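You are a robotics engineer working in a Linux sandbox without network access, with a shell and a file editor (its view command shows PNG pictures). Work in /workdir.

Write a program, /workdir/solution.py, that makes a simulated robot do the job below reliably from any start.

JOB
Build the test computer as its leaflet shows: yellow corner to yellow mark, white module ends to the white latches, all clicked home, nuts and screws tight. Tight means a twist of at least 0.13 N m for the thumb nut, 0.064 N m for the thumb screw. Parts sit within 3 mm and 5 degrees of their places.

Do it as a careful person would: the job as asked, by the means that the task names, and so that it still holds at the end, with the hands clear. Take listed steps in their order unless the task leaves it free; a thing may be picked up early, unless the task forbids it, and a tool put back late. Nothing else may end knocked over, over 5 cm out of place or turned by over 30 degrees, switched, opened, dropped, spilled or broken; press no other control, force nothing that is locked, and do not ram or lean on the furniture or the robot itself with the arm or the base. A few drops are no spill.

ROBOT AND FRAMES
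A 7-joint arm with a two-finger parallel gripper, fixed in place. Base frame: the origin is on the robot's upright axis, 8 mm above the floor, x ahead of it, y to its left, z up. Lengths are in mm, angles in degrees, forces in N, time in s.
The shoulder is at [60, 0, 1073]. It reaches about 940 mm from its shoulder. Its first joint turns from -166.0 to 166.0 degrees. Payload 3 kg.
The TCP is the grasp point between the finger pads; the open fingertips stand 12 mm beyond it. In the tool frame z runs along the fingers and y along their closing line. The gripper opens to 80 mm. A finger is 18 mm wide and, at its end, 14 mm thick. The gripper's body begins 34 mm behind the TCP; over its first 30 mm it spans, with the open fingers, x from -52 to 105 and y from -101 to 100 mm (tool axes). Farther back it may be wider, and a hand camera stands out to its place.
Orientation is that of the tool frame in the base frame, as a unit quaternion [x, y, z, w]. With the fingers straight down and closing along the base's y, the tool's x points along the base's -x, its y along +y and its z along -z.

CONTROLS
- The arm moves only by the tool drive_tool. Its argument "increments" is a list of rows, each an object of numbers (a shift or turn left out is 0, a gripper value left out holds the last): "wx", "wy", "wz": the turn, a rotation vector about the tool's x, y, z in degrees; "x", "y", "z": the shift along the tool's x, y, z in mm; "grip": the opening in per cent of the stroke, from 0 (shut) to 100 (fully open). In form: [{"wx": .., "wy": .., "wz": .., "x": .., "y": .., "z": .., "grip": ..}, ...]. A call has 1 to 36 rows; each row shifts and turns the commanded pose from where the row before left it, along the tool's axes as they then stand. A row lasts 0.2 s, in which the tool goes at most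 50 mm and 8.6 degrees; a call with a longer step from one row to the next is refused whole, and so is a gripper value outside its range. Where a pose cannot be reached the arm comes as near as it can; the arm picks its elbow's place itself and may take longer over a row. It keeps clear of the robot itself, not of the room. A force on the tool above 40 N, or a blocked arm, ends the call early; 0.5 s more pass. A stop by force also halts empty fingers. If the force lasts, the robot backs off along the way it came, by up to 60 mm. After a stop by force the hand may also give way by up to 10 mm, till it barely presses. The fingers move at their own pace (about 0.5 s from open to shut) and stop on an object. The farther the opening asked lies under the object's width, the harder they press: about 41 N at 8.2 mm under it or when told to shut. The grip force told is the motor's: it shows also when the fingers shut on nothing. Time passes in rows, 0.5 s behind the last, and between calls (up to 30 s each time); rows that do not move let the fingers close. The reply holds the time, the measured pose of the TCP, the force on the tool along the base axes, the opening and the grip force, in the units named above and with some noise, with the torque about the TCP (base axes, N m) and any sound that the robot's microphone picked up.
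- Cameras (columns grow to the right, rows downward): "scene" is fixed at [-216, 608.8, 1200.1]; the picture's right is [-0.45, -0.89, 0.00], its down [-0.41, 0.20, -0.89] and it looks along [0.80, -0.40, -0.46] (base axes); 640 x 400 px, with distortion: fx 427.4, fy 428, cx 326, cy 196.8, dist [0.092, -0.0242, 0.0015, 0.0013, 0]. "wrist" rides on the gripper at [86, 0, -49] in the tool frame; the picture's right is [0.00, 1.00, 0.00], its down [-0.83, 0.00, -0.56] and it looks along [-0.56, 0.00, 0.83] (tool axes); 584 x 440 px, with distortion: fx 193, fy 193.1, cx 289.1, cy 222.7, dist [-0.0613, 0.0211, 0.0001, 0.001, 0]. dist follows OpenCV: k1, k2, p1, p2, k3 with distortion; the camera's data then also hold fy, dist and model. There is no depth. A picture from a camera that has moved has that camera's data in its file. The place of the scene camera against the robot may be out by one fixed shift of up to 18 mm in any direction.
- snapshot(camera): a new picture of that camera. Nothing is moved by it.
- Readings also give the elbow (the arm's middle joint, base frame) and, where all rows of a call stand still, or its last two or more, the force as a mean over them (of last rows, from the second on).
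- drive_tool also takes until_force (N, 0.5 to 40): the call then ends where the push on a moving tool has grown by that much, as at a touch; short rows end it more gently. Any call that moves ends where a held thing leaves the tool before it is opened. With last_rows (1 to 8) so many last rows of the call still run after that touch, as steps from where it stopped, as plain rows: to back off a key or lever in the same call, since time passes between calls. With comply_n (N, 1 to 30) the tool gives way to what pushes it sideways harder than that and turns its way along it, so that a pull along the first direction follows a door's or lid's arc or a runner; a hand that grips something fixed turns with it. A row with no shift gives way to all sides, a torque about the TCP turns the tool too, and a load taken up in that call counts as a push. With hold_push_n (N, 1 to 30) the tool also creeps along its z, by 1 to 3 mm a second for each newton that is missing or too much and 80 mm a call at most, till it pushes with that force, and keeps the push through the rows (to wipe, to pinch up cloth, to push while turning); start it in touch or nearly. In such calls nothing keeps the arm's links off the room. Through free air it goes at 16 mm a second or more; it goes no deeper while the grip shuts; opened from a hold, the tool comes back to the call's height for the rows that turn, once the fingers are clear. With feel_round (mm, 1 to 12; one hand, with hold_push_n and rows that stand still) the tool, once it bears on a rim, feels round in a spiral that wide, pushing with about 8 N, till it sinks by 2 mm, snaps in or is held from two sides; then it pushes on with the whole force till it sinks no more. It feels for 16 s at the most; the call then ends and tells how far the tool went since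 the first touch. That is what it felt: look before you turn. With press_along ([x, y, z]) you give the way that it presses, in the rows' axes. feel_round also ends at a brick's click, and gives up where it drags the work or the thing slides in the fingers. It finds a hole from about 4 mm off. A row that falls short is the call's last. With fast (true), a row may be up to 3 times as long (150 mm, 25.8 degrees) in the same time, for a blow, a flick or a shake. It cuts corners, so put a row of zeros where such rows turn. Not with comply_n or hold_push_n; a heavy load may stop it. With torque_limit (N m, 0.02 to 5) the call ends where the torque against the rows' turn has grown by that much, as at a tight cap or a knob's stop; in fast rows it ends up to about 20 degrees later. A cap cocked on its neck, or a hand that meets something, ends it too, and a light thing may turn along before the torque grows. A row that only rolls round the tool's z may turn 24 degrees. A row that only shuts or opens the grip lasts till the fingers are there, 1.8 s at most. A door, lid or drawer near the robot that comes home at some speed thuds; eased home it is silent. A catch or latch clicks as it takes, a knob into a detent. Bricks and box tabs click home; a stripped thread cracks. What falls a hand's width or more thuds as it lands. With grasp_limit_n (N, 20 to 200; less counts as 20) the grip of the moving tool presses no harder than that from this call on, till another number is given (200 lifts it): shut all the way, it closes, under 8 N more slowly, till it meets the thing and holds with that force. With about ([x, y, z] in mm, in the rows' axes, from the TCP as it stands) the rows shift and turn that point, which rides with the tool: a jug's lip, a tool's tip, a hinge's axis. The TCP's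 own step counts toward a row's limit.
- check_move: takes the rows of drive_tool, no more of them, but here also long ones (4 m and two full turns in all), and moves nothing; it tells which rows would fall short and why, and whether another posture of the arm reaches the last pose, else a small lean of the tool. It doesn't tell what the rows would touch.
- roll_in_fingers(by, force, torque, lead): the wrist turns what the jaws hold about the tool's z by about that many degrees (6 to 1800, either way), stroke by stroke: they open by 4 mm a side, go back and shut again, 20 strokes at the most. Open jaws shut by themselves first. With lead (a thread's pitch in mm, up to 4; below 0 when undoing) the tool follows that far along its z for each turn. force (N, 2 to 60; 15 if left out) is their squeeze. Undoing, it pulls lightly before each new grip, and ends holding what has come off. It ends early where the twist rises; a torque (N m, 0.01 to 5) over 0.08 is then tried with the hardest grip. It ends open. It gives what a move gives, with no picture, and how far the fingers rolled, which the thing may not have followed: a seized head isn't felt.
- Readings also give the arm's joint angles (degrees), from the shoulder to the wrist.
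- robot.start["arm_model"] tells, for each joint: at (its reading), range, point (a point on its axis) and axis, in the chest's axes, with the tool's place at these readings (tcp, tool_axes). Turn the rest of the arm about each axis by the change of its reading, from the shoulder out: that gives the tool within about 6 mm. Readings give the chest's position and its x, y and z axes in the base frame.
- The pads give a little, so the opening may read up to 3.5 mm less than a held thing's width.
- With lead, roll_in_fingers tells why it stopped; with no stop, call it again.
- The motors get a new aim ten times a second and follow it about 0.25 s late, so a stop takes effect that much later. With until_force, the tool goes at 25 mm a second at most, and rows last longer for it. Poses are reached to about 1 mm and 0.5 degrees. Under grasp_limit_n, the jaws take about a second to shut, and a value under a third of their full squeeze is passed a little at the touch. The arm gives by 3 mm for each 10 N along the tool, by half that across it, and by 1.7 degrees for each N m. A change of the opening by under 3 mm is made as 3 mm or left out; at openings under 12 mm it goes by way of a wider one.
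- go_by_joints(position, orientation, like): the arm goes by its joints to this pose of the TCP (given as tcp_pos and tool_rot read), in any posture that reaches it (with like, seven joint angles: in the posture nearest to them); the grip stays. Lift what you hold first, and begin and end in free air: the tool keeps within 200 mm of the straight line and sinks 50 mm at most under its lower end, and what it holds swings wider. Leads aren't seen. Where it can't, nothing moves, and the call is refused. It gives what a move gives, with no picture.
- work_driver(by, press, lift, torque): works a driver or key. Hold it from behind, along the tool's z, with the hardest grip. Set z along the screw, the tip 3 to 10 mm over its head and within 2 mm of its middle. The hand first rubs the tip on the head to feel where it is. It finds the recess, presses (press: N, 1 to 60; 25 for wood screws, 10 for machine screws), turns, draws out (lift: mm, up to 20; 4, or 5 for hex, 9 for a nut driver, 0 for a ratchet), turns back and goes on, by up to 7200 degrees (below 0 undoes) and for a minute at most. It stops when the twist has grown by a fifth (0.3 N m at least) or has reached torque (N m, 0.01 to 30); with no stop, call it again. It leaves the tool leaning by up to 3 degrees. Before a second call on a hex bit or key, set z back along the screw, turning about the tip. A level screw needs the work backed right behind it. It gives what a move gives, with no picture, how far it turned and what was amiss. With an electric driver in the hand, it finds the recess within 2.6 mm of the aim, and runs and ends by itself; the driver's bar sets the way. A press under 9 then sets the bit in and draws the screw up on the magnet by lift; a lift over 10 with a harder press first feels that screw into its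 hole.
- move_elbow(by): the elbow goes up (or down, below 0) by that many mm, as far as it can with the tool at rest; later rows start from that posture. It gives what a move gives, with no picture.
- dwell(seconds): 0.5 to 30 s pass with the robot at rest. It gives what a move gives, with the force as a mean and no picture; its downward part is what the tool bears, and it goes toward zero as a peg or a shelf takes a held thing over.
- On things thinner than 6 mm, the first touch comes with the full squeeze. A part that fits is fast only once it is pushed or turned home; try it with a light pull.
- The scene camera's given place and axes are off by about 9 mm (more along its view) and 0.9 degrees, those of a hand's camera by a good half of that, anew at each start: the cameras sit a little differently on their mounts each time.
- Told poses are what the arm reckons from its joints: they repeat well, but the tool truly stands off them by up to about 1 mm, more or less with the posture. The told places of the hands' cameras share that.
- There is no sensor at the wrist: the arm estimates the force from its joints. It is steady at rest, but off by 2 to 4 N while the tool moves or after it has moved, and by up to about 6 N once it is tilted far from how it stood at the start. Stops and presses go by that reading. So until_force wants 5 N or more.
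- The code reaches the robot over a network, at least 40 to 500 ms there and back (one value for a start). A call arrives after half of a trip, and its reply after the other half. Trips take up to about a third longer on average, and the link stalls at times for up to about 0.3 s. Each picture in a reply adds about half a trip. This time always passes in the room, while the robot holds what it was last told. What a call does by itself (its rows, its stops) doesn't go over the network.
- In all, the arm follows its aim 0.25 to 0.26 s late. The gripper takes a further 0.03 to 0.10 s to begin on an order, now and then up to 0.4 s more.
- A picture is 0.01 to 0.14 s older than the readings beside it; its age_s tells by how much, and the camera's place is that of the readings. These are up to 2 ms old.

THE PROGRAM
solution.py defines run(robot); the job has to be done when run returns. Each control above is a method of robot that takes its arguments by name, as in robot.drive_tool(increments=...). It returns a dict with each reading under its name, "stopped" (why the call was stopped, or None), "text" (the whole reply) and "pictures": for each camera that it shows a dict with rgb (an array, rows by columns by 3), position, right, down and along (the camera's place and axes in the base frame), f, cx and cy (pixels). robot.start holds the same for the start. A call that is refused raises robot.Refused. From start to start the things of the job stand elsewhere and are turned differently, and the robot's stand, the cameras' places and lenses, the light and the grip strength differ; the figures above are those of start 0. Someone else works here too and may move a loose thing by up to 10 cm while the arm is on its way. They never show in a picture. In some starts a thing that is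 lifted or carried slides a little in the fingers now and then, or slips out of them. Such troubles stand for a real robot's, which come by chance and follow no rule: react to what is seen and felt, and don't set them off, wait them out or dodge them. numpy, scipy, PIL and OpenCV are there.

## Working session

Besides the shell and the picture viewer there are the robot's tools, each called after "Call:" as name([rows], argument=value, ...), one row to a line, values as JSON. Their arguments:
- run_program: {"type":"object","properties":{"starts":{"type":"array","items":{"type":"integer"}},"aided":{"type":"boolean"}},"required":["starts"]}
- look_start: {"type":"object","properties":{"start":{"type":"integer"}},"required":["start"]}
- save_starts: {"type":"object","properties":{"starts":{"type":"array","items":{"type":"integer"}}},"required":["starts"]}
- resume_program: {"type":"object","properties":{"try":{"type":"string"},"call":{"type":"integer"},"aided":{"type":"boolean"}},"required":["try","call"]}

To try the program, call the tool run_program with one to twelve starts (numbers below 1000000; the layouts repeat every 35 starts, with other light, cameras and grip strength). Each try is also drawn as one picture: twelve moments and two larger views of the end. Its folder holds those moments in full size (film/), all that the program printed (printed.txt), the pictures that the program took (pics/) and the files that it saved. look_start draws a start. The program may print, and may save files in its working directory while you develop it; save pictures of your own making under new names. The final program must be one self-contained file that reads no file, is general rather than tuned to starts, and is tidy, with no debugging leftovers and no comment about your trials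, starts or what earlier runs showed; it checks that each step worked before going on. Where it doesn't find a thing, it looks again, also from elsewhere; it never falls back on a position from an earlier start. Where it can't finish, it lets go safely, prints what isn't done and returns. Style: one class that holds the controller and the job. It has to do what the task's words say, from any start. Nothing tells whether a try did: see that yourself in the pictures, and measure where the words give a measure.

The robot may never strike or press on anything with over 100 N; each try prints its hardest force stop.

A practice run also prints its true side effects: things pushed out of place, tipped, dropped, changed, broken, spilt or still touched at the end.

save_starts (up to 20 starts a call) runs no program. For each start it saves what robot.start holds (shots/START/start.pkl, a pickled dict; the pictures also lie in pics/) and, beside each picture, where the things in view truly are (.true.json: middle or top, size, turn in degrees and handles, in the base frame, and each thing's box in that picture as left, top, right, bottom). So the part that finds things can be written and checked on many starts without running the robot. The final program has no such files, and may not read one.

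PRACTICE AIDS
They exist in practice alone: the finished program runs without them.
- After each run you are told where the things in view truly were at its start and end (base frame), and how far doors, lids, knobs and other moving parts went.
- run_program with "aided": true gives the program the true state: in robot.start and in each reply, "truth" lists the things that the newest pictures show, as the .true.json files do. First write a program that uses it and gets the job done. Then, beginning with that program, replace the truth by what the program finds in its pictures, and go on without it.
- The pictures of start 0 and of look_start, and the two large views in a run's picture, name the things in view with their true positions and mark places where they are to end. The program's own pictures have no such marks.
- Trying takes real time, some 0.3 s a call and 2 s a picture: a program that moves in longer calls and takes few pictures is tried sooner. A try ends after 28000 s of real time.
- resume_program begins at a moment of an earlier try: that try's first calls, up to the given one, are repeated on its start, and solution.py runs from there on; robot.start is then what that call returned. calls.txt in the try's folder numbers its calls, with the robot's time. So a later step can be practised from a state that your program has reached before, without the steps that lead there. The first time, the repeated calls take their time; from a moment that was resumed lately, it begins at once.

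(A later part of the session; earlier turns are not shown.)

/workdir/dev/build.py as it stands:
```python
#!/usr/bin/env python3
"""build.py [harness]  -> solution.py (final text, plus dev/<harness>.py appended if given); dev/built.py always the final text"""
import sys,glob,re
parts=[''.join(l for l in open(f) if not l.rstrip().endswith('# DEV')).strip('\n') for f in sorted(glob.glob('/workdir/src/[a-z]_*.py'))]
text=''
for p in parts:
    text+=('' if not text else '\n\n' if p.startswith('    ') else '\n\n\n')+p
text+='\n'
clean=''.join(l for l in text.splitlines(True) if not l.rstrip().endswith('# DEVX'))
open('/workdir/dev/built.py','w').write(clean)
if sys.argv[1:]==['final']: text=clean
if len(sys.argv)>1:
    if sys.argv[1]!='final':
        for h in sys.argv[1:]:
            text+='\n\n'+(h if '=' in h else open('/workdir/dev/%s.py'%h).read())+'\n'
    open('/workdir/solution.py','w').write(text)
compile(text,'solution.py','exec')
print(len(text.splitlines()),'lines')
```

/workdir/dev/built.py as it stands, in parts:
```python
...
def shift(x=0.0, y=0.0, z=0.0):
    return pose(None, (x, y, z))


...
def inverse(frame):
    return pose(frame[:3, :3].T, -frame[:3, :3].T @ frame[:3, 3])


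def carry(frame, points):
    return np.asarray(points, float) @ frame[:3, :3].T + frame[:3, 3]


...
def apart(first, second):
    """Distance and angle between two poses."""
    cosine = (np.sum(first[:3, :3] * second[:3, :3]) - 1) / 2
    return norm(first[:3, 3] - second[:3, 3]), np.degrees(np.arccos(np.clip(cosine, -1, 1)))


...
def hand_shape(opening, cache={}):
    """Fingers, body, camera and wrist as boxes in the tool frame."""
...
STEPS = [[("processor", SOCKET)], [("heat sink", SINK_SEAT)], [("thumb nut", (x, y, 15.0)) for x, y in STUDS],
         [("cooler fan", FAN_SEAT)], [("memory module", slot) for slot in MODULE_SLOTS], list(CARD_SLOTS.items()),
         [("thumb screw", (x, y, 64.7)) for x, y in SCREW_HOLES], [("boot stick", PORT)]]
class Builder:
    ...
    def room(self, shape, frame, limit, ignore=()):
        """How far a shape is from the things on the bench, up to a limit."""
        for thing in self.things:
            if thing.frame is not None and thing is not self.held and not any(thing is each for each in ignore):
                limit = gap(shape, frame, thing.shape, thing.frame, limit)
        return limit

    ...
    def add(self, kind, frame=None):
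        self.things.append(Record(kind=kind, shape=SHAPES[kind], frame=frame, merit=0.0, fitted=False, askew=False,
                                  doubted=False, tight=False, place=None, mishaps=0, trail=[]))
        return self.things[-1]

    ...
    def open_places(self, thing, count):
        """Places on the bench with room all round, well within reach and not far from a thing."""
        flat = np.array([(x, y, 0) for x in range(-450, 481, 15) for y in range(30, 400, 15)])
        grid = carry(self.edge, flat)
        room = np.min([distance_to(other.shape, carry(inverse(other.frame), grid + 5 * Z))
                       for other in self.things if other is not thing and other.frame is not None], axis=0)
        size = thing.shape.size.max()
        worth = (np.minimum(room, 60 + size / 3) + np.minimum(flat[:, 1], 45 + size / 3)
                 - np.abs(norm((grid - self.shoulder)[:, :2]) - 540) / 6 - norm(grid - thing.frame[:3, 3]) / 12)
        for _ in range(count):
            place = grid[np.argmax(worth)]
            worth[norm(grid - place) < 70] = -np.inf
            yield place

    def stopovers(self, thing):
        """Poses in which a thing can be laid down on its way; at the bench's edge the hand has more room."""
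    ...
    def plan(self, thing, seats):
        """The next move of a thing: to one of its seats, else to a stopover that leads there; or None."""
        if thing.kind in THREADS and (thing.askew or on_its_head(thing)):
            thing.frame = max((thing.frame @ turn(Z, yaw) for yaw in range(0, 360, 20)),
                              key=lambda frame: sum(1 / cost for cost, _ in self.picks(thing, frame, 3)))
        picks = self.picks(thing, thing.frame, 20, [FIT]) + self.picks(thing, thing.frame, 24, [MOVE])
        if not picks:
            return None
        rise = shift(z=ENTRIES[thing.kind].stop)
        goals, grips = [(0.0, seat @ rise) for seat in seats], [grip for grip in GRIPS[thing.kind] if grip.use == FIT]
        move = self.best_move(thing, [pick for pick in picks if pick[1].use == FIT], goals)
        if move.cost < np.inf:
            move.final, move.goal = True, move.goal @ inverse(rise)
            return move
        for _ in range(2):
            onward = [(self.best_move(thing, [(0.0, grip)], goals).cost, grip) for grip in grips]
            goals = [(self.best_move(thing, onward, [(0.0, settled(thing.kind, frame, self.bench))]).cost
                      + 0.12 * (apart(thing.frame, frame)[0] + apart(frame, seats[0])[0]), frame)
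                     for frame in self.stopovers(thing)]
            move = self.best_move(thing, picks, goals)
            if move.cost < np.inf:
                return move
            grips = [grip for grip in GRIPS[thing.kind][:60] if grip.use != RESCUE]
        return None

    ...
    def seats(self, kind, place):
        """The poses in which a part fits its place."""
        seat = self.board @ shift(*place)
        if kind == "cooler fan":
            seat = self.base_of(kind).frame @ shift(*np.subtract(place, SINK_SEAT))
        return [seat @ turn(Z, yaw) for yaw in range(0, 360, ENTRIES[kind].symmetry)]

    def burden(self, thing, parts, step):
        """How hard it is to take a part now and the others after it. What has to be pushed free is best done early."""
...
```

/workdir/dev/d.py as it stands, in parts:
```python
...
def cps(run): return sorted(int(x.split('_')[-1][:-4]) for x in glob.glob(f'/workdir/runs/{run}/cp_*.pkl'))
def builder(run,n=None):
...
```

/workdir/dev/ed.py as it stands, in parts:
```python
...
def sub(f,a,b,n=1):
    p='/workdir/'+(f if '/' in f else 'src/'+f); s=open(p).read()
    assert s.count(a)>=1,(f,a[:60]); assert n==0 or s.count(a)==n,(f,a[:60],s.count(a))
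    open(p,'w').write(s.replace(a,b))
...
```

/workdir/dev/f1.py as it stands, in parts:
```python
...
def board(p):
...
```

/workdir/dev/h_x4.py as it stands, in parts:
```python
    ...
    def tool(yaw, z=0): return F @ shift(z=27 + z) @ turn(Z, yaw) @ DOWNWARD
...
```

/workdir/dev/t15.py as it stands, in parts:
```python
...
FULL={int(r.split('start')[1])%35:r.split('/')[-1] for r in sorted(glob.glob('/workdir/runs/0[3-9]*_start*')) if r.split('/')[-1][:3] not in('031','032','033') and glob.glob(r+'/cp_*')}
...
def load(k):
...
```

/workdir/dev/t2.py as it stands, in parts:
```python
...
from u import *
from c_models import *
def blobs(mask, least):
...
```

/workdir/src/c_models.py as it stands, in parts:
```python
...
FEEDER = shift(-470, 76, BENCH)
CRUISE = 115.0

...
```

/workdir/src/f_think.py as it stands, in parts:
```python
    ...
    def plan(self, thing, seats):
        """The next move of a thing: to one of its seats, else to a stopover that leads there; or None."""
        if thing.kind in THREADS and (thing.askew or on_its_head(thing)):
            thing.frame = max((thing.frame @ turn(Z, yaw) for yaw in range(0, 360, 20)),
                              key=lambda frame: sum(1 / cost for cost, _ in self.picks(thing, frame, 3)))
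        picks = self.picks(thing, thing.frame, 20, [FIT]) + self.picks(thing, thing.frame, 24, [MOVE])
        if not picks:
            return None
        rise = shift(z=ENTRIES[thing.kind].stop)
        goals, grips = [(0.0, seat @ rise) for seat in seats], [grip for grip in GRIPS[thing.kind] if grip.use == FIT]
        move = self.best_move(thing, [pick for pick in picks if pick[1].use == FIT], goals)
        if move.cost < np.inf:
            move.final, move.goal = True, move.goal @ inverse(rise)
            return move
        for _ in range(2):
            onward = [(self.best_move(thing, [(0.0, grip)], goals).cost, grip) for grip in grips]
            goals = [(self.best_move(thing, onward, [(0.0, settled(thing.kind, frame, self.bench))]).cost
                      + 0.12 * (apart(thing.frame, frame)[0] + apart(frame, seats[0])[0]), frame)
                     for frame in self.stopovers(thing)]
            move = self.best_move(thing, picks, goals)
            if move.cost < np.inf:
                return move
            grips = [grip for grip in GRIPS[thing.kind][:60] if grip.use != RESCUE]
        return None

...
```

```bash
cd /workdir; grep -h "PLAN thumb\|PLAN boot" runs/04[014]_start*/log.txt | grep " move \| rescue " | sed -E 's/# [0-9]+ t=[0-9]+ PLAN //' | awk '{$1=$1};1' | sed -E 's/\[ /[/g' | cut -c1-130 | sort | awk '{print}' | grep nut
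```

```text
thumb nut move 125 [-7.3 0. 25.2] ypr [180. 53. 180.] -> [300. -149.4 -21.6] ypr [130. -0. 0.]
thumb nut move 135 [-7.3 0. 25.2] ypr [180. 53. 180.] -> [180. -149.8 -21.6] ypr [130. -0. -0.]
thumb nut move 141 [-7.3 0. 25.2] ypr [180. 53. 180.] -> [359.9 -134.3 -21.6] ypr [118.2 0. -0. ]
thumb nut move 146 [-7.1 0. 26.1] ypr [180. 64. 180.] -> [360.1 -150. -21.6] ypr [109.9 -0. -0. ]
thumb nut move 146 [-7.3 0. 25.2] ypr [180. 53. 180.] -> [390.1 -135.1 -21.6] ypr [115.6 0. 0. ]
thumb nut move 151 [-7.1 0. 26.1] ypr [180. 64. 180.] -> [300. -149.8 -21.6] ypr [110. -0. 0.]
thumb nut move 152 [-6.2 0. 24.5] ypr [180. 76. 180.] -> [225. -164.4 -21.6] ypr [122.4 -0. -0. ]
thumb nut move 154 [-4.4 0. 23. ] ypr [0. 90. 0.] -> [334.2 -93.9 -12.8] ypr [26.9 90. 71.3]
thumb nut move 155 [-7.3 0. 25.2] ypr [180. 53. 180.] -> [360. -149.8 -21.6] ypr [110. 0. 0.]
thumb nut move 160 [-6.2 0. 24.5] ypr [180. 76. 180.] -> [360. -149.7 -21.6] ypr [110. -0. 0.]
thumb nut move 163 [-6.2 0. 24.5] ypr [0. -76. 180.] -> [181. -149.7 -21.6] ypr [110. -0. 0.]
thumb nut move 164 [-7.1 0. 26.1] ypr [180. 64. 180.] -> [225. -149.4 -21.6] ypr [122.4 -0. -0. ]
thumb nut move 164 [-7.1 0. 26.1] ypr [180. 64. 180.] -> [352. -122.4 -12.8] ypr [178.4 90. -124.1]
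thumb nut move 165 [-7.3 0. 25.2] ypr [180. 53. 180.] -> [180. -149.9 -21.6] ypr [130. 0. -0.]
thumb nut move 168 [-6.2 0. 24.5] ypr [180. 76. 180.] -> [60. -149.6 -21.6] ypr [109.9 -0. -0. ]
thumb nut move 172 [-4.4 0. 23. ] ypr [0. 90. 0.] -> [367.6 28.1 -12.8] ypr [-148.8 90. -88.8]
thumb nut move 173 [-6.2 0. 24.5] ypr [0. -76. 180.] -> [179.9 -149.3 -21.6] ypr [110.1 -0. 0. ]
thumb nut move 173 [-7.3 0. 25.2] ypr [180. 53. 180.] -> [360. -149.5 -21.6] ypr [130. -0. -0.]
thumb nut move 177 [-4.4 0. 23. ] ypr [0. 90. 0.] -> [300.9 -54.2 -12.8] ypr [109.8 90. 130.4]
thumb nut move 178 [-6.2 0. 24.5] ypr [180. 76. 180.] -> [360.1 -150.1 -21.6] ypr [109.9 0. -0. ]
thumb nut move 179 [-6.2 0. 24.5] ypr [0. -76. 180.] -> [240. -149.7 -21.6] ypr [110. 0. 0.]
thumb nut move 179 [-6.2 0. 24.5] ypr [180. 76. 180.] -> [368.8 88.5 -12.8] ypr [-78.9 90. -14.6]
thumb nut move 179 [-7.3 0. 25.2] ypr [180. 53. 180.] -> [360.1 -150.1 -21.6] ypr [129.9 0. -0. ]
thumb nut move 180 [-6.2 0. 24.5] ypr [0. -76. 180.] -> [180. -150.1 -21.6] ypr [109.9 0. -0. ]
thumb nut move 180 [-7.1 0. 19.9] ypr [180. -64. 0.] -> [379. 10.7 -12.8] ypr [150.6 90. -166.2]
thumb nut move 183 [-4.4 0. 15. ] ypr [90. 0. 90.] -> [292.7 -121.7 -12.8] ypr [-154.2 90. -93.3]
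thumb nut move 186 [-6.2 0. 24.5] ypr [0. -76. 180.] -> [420. -150. -21.6] ypr [90. 0. 0.]
thumb nut move 187 [-6.2 1.5 15. ] ypr [-104. 0. -90.] -> [233.7 -118.2 -12.8] ypr [-4.2 90. -69.5]
thumb nut move 187 [-7.1 0. 25.1] ypr [180. 42. 180.] -> [180. -149.6 -21.6] ypr [130. 0. 0.]
thumb nut move 191 [-4.4 0. 23. ] ypr [0. 90. 0.] -> [361.1 21.3 -12.8] ypr [10.9 90. 33.8]
thumb nut move 191 [-6.2 0. 24.5] ypr [180. 76. 180.] -> [180. -149.8 -21.6] ypr [110. 0. 0.]
thumb nut move 192 [-6.2 0. 21.5] ypr [180. -76. 0.] -> [363.4 84.9 -12.8] ypr [-108.6 90. -69.3]
thumb nut move 195 [-4.4 0. 15. ] ypr [90. 0. 90.] -> [233.7 -31.3 -12.8] ypr [-142. 90. -77.6]
thumb nut move 195 [-4.4 0. 15. ] ypr [90. 0. 90.] -> [307.6 -121.4 -12.8] ypr [109.8 90. 170.4]
thumb nut move 197 [-4.4 0. 23. ] ypr [0. 90. 0.] -> [405. -164.5 -21.6] ypr [97.1 -0. -0. ]
thumb nut move 198 [-7.1 0. 26.1] ypr [180. 64. 180.] -> [300. -149.9 -21.6] ypr [110. -0. -0.]
thumb nut move 207 [-6.2 0. 24.5] ypr [180. 76. 180.] -> [360. -149.5 -21.6] ypr [110. -0. 0.]
thumb nut move 219 [-4.4 0. 15. ] ypr [-90. -0. -90.] -> [380.5 42.1 -12.8] ypr [-31.9 90. 19. ]
thumb nut move 219 [-6.2 0. 21.5] ypr [180. -76. 0.] -> [362.5 38.1 -12.8] ypr [-43.4 90. -10.8]
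thumb nut move 220 [-6.2 1.5 15. ] ypr [-104. 0. -90.] -> [210.7 -144.9 -12.8] ypr [96.1 90. 113.7]
thumb nut move 221 [-6.2 0. 24.5] ypr [180. 76. 180.] -> [420. -149.6 -21.6] ypr [90. -0. 0.]
thumb nut move 222 [-6.2 1.5 15. ] ypr [-104. 0. -90.] -> [421.8 -134.1 -12.8] ypr [-86.4 90. 10.7]
thumb nut move 227 [-6.2 0. 21.5] ypr [0. 76. 0.] -> [361.5 66.6 -12.8] ypr [-167.8 90. -142.1]
thumb nut move 227 [-6.2 0. 21.5] ypr [0. 76. 0.] -> [368.2 13.8 -12.8] ypr [150.6 90. -146.2]
thumb nut move 230 [-6.2 1.5 15. ] ypr [-104. 0. -90.] -> [214.8 -48.8 -12.8] ypr [-158.7 90. -111.7]
thumb nut move 231 [-6.2 0. 21.5] ypr [180. -76. 0.] -> [379.3 -124.6 -12.8] ypr [-98.1 90. -53.7]
thumb nut move 233 [-4.4 0. 15. ] ypr [90. 0. 90.] -> [366.1 116.9 -12.8] ypr [-43.4 90. 9.2]
thumb nut move 241 [-4.4 0. 15. ] ypr [-90. -0. -90.] -> [349.2 -139.1 -12.8] ypr [69.2 90. 113.5]
thumb nut move 246 [-4.4 0. 15. ] ypr [90. 0. 90.] -> [364.5 70.8 -12.8] ypr [-167.8 90. -122.1]
thumb nut move 246 [-6.2 -1.5 15. ] ypr [104. 0. 90.] -> [345.2 -29.5 -12.8] ypr [28.8 90. 31.9]
thumb nut move 247 [-4.4 0. 23. ] ypr [0. 90. 0.] -> [391.7 -127.7 -12.8] ypr [-119.2 90. -92. ]
thumb nut move 250 [-4.4 0. 15. ] ypr [-90. -0. -90.] -> [439.6 -120. -12.8] ypr [-110.5 90. -6.7]
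thumb nut move 252 [-4.4 0. 15. ] ypr [-90. -0. -90.] -> [227.5 -6.5 -12.8] ypr [151.6 90. -175. ]
thumb nut move 270 [-4.4 0. 15. ] ypr [90. 0. 90.] -> [365.5 42.1 -12.8] ypr [-31.9 90. 19. ]
thumb nut move 276 [-7.2 0. 14.2] ypr [180. -45. 0.] -> [363.7 37.3 -0.9] ypr [147.5 65. -180. ]
thumb nut move 286 [-6.2 -1.5 15. ] ypr [104. 0. 90.] -> [208.8 -74.7 -12.8] ypr [-63. 90. 22.5]
thumb nut move 289 [-6.2 -1.7 14.8] ypr [106.9 -33.8 80.4] -> [383.6 -121.6 -12.8] ypr [-98.1 90. -33.7]
thumb nut move 301 [-6.2 1.5 15. ] ypr [-104. 0. -90.] -> [344.9 -90. -12.8] ypr [96.1 90. 93.7]
thumb nut move 311 [-7.1 0.7 25. ] ypr [-162.9 39. -153.9] -> [420. -150. -21.6] ypr [130. 0. 0.]
thumb nut move 335 [-4.4 -0.5 15.7] ypr [90. -35. 90.] -> [198. -35.3 -12.8] ypr [96.1 90. 133.7]
thumb nut move 351 [-4.4 0.7 22.5] ypr [-90. 55. -90.] -> [283.9 -104.9 -12.8] ypr [-167.8 90. -82.1]
thumb nut move 386 [-4.4 0.1 15.4] ypr [90. 18. 90.] -> [355.7 -120.3 -12.8] ypr [151.6 90. -135. ]
thumb nut move 414 [-4.4 -0. 23. ] ypr [90. -70. 90.] -> [335.8 -92.9 -12.8] ypr [-19.3 90. 32.6]
thumb nut move 756 [-8.7 -10.2 15. ] ypr [126. 0. 94.] -> [376. 45.1 -12.8] ypr [-116.7 90. -23.6]
```

```bash
cd /workdir/dev; export OMP_NUM_THREADS=1 OPENBLAS_NUM_THREADS=1; cat > t75.py <<'E'
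from d import *
import re,os
for d in sorted(glob.glob('/workdir/runs/0[234]*_start*')):
    run=d.split('/')[-1]
    if not os.path.exists(d+'/log.txt') or not cps(run): continue
    L=open(d+'/log.txt').read().split('\n'); b=None; plan='';tc=0
    for i,l in enumerate(L):
        if ' PLAN ' in l: plan=l.split('PLAN')[1][:17]
        if ' closed ' in l and l[0]=='#': pc=[x for x in L[:i] if 'tcp_pos' in x][-1]
        if l[:1].isdigit() and 'left the tool' in l:
            try: b=b or builder(run)
            except Exception as e: break
            P=lambda l: carry(inverse(b.board),eval(re.search(r"'tcp_pos': (\[[^\]]*\])",l).group(1)))
            nxt=[re.search(r'close [a-z ]+([\d.]+) \[([^\]]*)\]',x) for x in L[i:i+120] if ' close ' in x]
            nxt=[np.array(m.group(2).split(),float) for m in nxt if m and float(m.group(1))>0.9][:1]
            p=P(l)
            print(plan,run[:3],'h%.0f'%(p[2]+21.6),'at',np.round(p[:2]).astype(int),'went',np.round(nxt[0][:2]-p[:2]).astype(int) if nxt else None)
E
python3 t75.py | sort
```

```text
 boot stick fit 2 034 h109 at [  55 -100] went [ 22 -34]
 boot stick fit 3 044 h154 at [162 -88] went [24  8]
 graphics card fi 039 h218 at [ 117 -201] went [15 -6]
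 heat sink fit 30 030 h91 at [408  47] went [-772 -250]
 heat sink fit 33 030 h147 at [-328  -14] went [-114  -19]
 heat sink fit 42 040 h92 at [414  64] went [  0 -11]
 heat sink move 1 036 h89 at [399 188] went [1 3]
 memory module fi 030 h107 at [241  83] went [26  3]
 memory module fi 030 h108 at [286 112] went [-77 -10]
 memory module fi 036 h72 at [287 146] went [-52   0]
 memory module fi 039 h158 at [164  70] went [84 22]
 memory module fi 039 h73 at [260 110] went [0 0]
 memory module mo 036 h132 at [355 -66] went [-147  120]
 memory module mo 036 h134 at [ 333 -122] went [-565  251]
 memory module mo 036 h37 at [ 379 -113] went [-172  154]
 memory module mo 036 h39 at [ 182 -150] went [-21  54]
 memory module mo 036 h53 at [ 385 -190] went [-730  313]
 memory module mo 036 h75 at [346 -84] went [-138  138]
 network card fit 036 h163 at [-233   74] went [-74  -5]
 network card fit 040 h79 at [-297   99] went [ 2 -9]
 network card fit 040 h88 at [-297   99] went [ 2 -9]
 network card mov 030 h54 at [-432 -179] went [11 36]
 network card mov 036 h42 at [-193 -150] went [24 26]
 network card mov 036 h60 at [-188 -148] went [ 31 232]
 processor fit 68 040 h84 at [ 263 -132] went [-703  -18]
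 processor fit 69 035 h115 at [64 -7] went None
 processor fit 69 044 h45 at [ 237 -129] went [0 0]
 sound card fit 3 040 h86 at [-301  136] went [ 3 -1]
 sound card move  036 h143 at [-232  143] went [-171 -304]
 sound card move  036 h80 at [-342  146] went [ 181 -279]
 thumb nut fit 10 044 h134 at [346  54] went [92  6]
 thumb nut fit 12 030 h76 at [462 -91] went [-110  -31]
 thumb nut fit 30 039 h145 at [249 -43] went [ 34 -29]
 thumb nut fit 65 030 h41 at [-386 -150] went [25 -3]
 thumb nut fit 84 039 h137 at [350 -99] went [ 65 -18]
 thumb nut fit 86 034 h133 at [379 -33] went [-256  228]
 thumb nut move 1 030 h128 at [-357  -59] went [-30  68]
 thumb nut move 1 030 h75 at [282 175] went [ 49 -39]
 thumb nut move 1 034 h116 at [-310 -122] went [56 79]
 thumb nut move 1 034 h132 at [-40   4] went [ 497 -146]
 thumb nut move 1 039 h59 at [ 394 -133] went [-23  18]
 thumb nut move 1 040 h160 at [ 224 -135] went [-54  78]
 thumb nut move 1 041 h72 at [336 -69] went [-30  38]
 thumb nut move 1 041 h74 at [ 412 -178] went [-11 -10]
 thumb nut move 1 044 h195 at [ 365 -144] went None
 thumb nut move 2 040 h125 at [ 237 -113] went [104  39]
 thumb nut move 2 041 h38 at [319 193] went [-10  11]
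 thumb screw fit  035 h40 at [-220  -24] went [-28 205]
 thumb screw fit  036 h131 at [-129  139] went None
 thumb screw fit  036 h159 at [-322   -7] went [-53 -12]
 thumb screw fit  039 h137 at [-130  143] went [-100 -113]
 thumb screw fit  040 h134 at [-304  -85] went [-59 -37]
 thumb screw fit  040 h76 at [-261 -156] went [-6 -6]
 thumb screw fit  041 h132 at [-216 -131] went [-51 -16]
 thumb screw move 040 h131 at [-255 -128] went [-48  -3]
 thumb screw move 040 h45 at [-256 -146] went [-8 17]
 thumb screw move 041 h70 at [-230 -121] went [32  3]
 thumb screw move 044 h129 at [-250   18] went [-6 29]
```

```bash
cd /workdir/dev; export OMP_NUM_THREADS=1 OPENBLAS_NUM_THREADS=1; cat > t76.py <<'E'
from t15 import *
def job2(k):
    b=load(k); out=str(k); t00=time.time(); b.opening=80; b.misses=[]
    b.things=[]; R=[]
    for kind,f,m in pickle.load(open('stock/L%d.pkl'%k,'rb')): b.add(kind,f).merit=m
    b.things[0].fitted=True
    for step in [list(s) for s in STEPS]:
        if 'thumb' not in step[0][0]:
            for kind,place in step:
                t=next(t for t in b.things if t.kind==kind and not t.fitted); t.frame=b.board@shift(*place); t.fitted=True
            continue
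        for n in range(14):
            places=dict(reversed(step)); T=[t for t in b.things if t.kind in places and not t.fitted and t.frame is not None]
            if not T: break
            T=sorted(T,key=lambda t:b.burden(t,T,step))
            m=next(filter(None,(b.plan(t,b.seats(t.kind,places[t.kind])) for t in T)),None)
            if not m: out+=' NOPLAN'; break
            t=m.thing; room=min(b.room(hand_shape(m.grip.opening),t.frame@m.grip.tool@shift(z=-z),9.,[t]) for z in (0,15,38)); t.frame=m.goal
            if m.final: t.fitted=True; step.remove((t.kind,places[t.kind])); out+=' %s=%d'%(t.kind[6],m.cost)+('(r%.0f)'%room)*(room<6)
            else: y=(inverse(b.edge)@m.goal)[1,3]; out+=' %s>%d%s'%(t.kind[6],y,'U'*int(m.goal[2,2]>.9)); R.append((t.kind[6],y))
        for t in T: t.frame=b.board@shift(*places[t.kind]); t.fitted=True
    print(out,'%.0fs'%(time.time()-t00),flush=True); return R
if __name__=='__main__':
    R=sum(Pool(2).map(job2,[int(a) for a in sys.argv[1:]] or sorted(FULL),1),[])
    for k in 'ns':
        y=np.array([b for a,b in R if a==k]); print(k,len(y),np.histogram(y,(0,50,70,100,130,999))[0])
E
sed -i "s/\*(room<6)/*int(room<6)/" t76.py; time python3 t76.py > o1.txt; tail -2 o1.txt; grep -c NOPLAN o1.txt
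```

```text
n 54 [29  6  4  3 12]
s 72 [15 22  1  3 31]
10
real	8m26.329s
user	15m47.558s
sys	0m0.539s
```

```bash
cd /workdir/dev; export OMP_NUM_THREADS=1 OPENBLAS_NUM_THREADS=1; cat ed.py; cat > e4.py <<'E'
from ed import *
sub('f_think','''        worth = (np.minimum(room, 60 + size / 3) + np.minimum(flat[:, 1], 45 + size / 3)
''','''        worth = (np.minimum(room, 60 + size / 3) + np.minimum(flat[:, 1], 45 + size / 3) + np.minimum(flat[:, 1], INLAND) / 3
''')
sub('f_think','''                      + 0.12 * (apart(thing.frame, frame)[0] + apart(frame, seats[0])[0]), frame)
                     for frame in self.stopovers(thing)]
''','''                      + 0.12 * (apart(thing.frame, frame)[0] + apart(frame, seats[0])[0])
                      + 1.2 * max(0, INLAND - (inverse(self.edge) @ frame)[1, 3]), frame) for frame in self.stopovers(thing)]
''')
sub('c_models','CRUISE = 115.0','CRUISE, INLAND = 115.0, 130.0')
E
python3 e4.py; sed -n 100,110p ../src/c_models.py; python3 build.py; (time python3 t76.py > o2.txt) 2>&1 | grep real; tail -2 o2.txt; grep -c NOPLAN o2.txt
```

```text
import re
def sub(f,a,b,n=1):
    p='/workdir/'+(f if '/' in f else 'src/'+f); s=open(p).read()
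    assert s.count(a)>=1,(f,a[:60]); assert n==0 or s.count(a)==n,(f,a[:60],s.count(a))
    open(p,'w').write(s.replace(a,b))
def redef(f,name,text):
    """replace a def (module level or method) by text ('' removes it)"""
    p='/workdir/'+(f if '/' in f else 'src/'+f); L=open(p).read().split('\n')
    k=[i for i,l in enumerate(L) if re.match(r'(    )?def %s\('%name,l)]; assert len(k)==1,(f,name,k); i=k[0]
    ind=len(L[i])-len(L[i].lstrip()); j=i+1
    while j<len(L) and (not L[j].strip() or len(L[j])-len(L[j].lstrip())>ind): j+=1
    e=j
    while not L[e-1].strip(): e-=1
    L[i:(e if text else j)]=text.strip('\n').split('\n') if text else []
    open(p,'w').write('\n'.join(L).rstrip('\n')+'\n')
    "pedestal": make_shape([block((-330, 110), 510, (-600, -320), "any", False),
                            rod(0, 0, 250, (-330, 80), "any", False), rod(-260, 190, 110, (-330, 600), "any", False)], 25),
    "joint": make_shape([rod(0, 0, 150, 130, "any", False)], 60),
}
BACKDROP = shift(0, 250, BENCH) @ turn(X, -26.8)
FRONT_EDGE = shift(0, -195, BENCH)
FEEDER = shift(-470, 76, BENCH)
CRUISE = 115.0


# ---------------------------------------------------------------- the robot's build
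2390 lines
real	8m56.243s
n 54 [29  6  4  3 12]
s 72 [15 22  1  3 31]
10Traceback (most recent call last):
  File "/workdir/dev/e4.py", line 2, in <module>
    sub('f_think','''        worth = (np.minimum(room, 60 + size / 3) + np.minimum(flat[:, 1], 45 + size / 3)
    ~~~^^^^^^^^^^^^^^^^^^^^^^^^^^^^^^^^^^^^^^^^^^^^^^^^^^^^^^^^^^^^^^^^^^^^^^^^^^^^^^^^^^^^^^^^^^^^^^^^^^^^^^
    ''','''        worth = (np.minimum(room, 60 + size / 3) + np.minimum(flat[:, 1], 45 + size / 3) + np.minimum(flat[:, 1], INLAND) / 3
    ^^^^^^^^^^^^^^^^^^^^^^^^^^^^^^^^^^^^^^^^^^^^^^^^^^^^^^^^^^^^^^^^^^^^^^^^^^^^^^^^^^^^^^^^^^^^^^^^^^^^^^^^^^^^^^^^^^^^^^^^^^^^^^^^^^^^
    ''')
    ^^^^
  File "/workdir/dev/ed.py", line 3, in sub
    p='/workdir/'+(f if '/' in f else 'src/'+f); s=open(p).read()
                                                   ~~~~^^^
FileNotFoundError: [Errno 2] No such file or directory: '/workdir/src/f_think'
```

```bash
cd /workdir/dev; export OMP_NUM_THREADS=1 OPENBLAS_NUM_THREADS=1; sed -i "s/'f_think'/'f_think.py'/; s/'c_models'/'c_models.py'/" e4.py; python3 e4.py && python3 build.py && (timeout 575 python3 t76.py > o2.txt); tail -2 o2.txt; grep -c NOPLAN o2.txt
```

```text
2390 lines
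n 55 [ 9  3  3  4 36]
s 72 [ 0  0  0  3 69]
10
```

```bash
cd /workdir/dev; for k in $(seq 0 34); do grep "^$k " o1.txt | sed -E 's/ [0-9]+s$//'; grep "^$k " o2.txt | sed -E 's/ [0-9]+s$//; s/^[0-9]+/ /'; done | head -70
```

```text
0 n=132(r3) n>45U n=39 s=79 s>69 s=75 s>54 s=74
  n=132(r3) n>45U n=39 s=79 s>177 s=103(r3) s>177 s=104(r3)
1 n>236 n=100 n>236 n=87 s=248(r1) s>61 s=74 s>46 s=69
  n>236 n=100 n>236 n=87 s=248(r1) s>201 s=80 s>182 s=101
2 n>311 n=107 n>44U n=30 s>376 s=69 s>162 s=85(r5) s>372 s=70
  n>311 n=107 n>233 n=86 s>376 s=69 s>162 s=85(r5) s>372 s=70
3 n>45U n=42 n>59 n=100 s>164 s=138(r2) s>64 s=71 s>165 s=85
  n>162 n=120(r5) n>249 n=112(r5) s>164 s=138(r2) s>165 s=82 s>165 s=85
4 n>44U n=42 n>145 n=89 s>163 s=96(r4) s>162 s=85(r6) s>377 s=75
  n>145 n=107 n>145 n=89 s>163 s=96(r4) s>162 s=85(r6) s>377 s=75
5 NOPLAN NOPLAN
  NOPLAN NOPLAN
6 NOPLAN NOPLAN
  NOPLAN NOPLAN
7 n>29U n=30 n>144 n=84 s>71 s=71 s>53 s=70 s>53 s=70
  n>114 n=110 n>144 n=84 s>345 s=73 s>345 s=74 s>367 s=104
8 n>45 n=131(r3) NOPLAN NOPLAN
  n>60 n=164(r2) NOPLAN NOPLAN
9 n=148(r4) n>101 n=82 s>42 s=68 s>162 s=86(r5) s>162 s=86(r5)
  n=148(r4) n>101 n=82 s>376 s=76 s>162 s=86(r5) s>162 s=86(r5)
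10 n>45U n=30 n>283 n=82 s>374 s=70 s>164 s=85(r5) s>164 s=85(r5)
  n>145 n=108 n>403 n=83 s>374 s=70 s>164 s=85(r5) s>164 s=85(r5)
11 NOPLAN NOPLAN
  NOPLAN NOPLAN
12 n>30U n=30 n>215 n=90 s>127 s=84 s>52 s=73 s>48 s=72
  n>219 n=109 n>215 n=90 s>130 s=79 s>149 s=91(r5) s>130 s=78
13 n>45U n=30 n>119 n=163(r4) s>63 s=98 s>63 s=98 s>48 s=93
  n>89 n=121 n>313 n=119(r4) s>393 s=112(r5) s>176 s=116(r4) s>181 s=116(r6)
14 n>165 n=106(r5) n>44U n=30 s>198 s=72 s>201 s=73 NOPLAN
  n>165 n=106(r5) n>230 n=90 s>198 s=72 s>201 s=73 NOPLAN
15 NOPLAN NOPLAN
  NOPLAN NOPLAN
16 NOPLAN NOPLAN
  NOPLAN NOPLAN
17 n>188 n=94 n>74 n=97 s>50 s=73 s>178 s=74 s>110 s=83
  n>188 n=94 n>89 n=123 s>178 s=76 s>178 s=74 s>129 s=123(r3)
18 n>44U n=42 n>44U n=42 s>179 s=69 NOPLAN
  n>214 n=101 n>44U n=42 s>139 s=69 NOPLAN
19 n=115 n>45U n=30 s>53 s=69 s>53 s=69 s>165 s=79
  n=115 n>122 n=85 s>164 s=126(r3) s>190 s=93(r4) s>165 s=79
20 n>45U n=42 n>55 n=56 s=103(r4) s>52 s=74 s=100
  n>250 n=113 n>325 n=84 s=103(r4) s>164 s=91(r5) s=100
21 n>44U n=42 n>72 n=55 s>165 s=81 s>49 s=72 s>49 s=73
  n>225 n=138(r5) n>324 n=120(r3) s>165 s=81 s>165 s=80 s>164 s=120(r3)
22 n>44U n=30 n>74 n=85 s>52 s=72 s>52 s=73 s>178 s=94(r5)
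  n>44U n=30 n>149 n=115 s>181 s=97(r5) s>166 s=169(r2) s>178 s=94(r5)
23 n>44U n=47 n>163 n=94 s>48 s=70 s>180 s=86 NOPLAN
  n>130 n=107 n>163 n=94 s>180 s=85 s>393 s=69 NOPLAN
24 n=42 n>45U n=30 s>42 s=69 s>392 s=77 s>177 s=82
  n=42 n>74 n=66 s>387 s=69 s>392 s=77 s>177 s=82
25 n>45U n=30 n>100 n=83 s>67 s=70 s>48 s=68 s>48 s=68
  n>60U n=42 n>126 n=82 s>176 s=74 s>144 s>202 s=88(r5) s=76
26 n>44U n=30 n>44U n=42 s=76 s>52 s=69 s>63 s=69
  n>134 n>44U n=42 n>44U n=42 s=76 s>209 s=76 s>202 s=101(r5)
27 n>44U n=42 n>44U n=30 s=85 s>190 s=93 s=76
  n>136 n=118 n>44U n=30 s=85 s>190 s=93 s=76
28 n>45U n=42 n>58 n=72 s=72 s>329 s=79 s>53 s=74
  n>175 n=132(r3) n>175 n=94 s=72 s>329 s=79 s>183 s=74
29 n=189(r1) n>59U n=30 s>374 s=68 s>374 s=68 s>374 s=69
  n=189(r1) n>199 n=89 s>374 s=68 s>374 s=68 s>374 s=69
30 n>45U n=30 n>235 n=104(r4) s>43 s=68 s>51 s=69 s>163 s=100(r4)
  n>45U n=30 n>358 n=97(r5) s>163 s=100(r4) s>373 s=73 s>163 s=100(r4)
31 n>66 n=132(r6) n>44U n=42 s=105 s>178 s=86(r5) s=242(r1)
  n>266 n=155(r3) n>266 n=117(r3) s=105 s>178 s=86(r5) s=242(r1)
32 n>44U n=30 n>44U n=42 s>51 s=73 s>128 s=82 s>47 s=72
  n>176 n=110 n>44U n=42 s>177 s=85 s>128 s=82 s>182 s=92
33 n>59U n=30 n>73 n=56 s>52 s=73 s>243 s=87(r6) s>44 s=72
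  n>59U n=30 n>44U n=42 s>189 s=82 s>243 s=87(r6) s>129 s=78
34 n>44U n=30 n>222 n=88 s>49 s=72 s>49 s=72 NOPLAN
  n>149 n=133 n>222 n=88 s>177 s=140(r4) s>164 s=85 NOPLAN
```

```bash
cd /workdir/dev; cat > e4.py <<'E'
from ed import *
sub('f_think.py','+ 1.2 * max(0, INLAND','+ max(0, INLAND')
sub('f_think.py','''else to a stopover that leads there; or None."""''','''else to a stopover that leads there; or None.

        Stopovers near the bench's edge are shunned, as a part that slips there may fall to the floor.
        """''')
E
python3 e4.py; cd ..; python3 dev/build.py h_base h_full
```

```text
2462 lines
```

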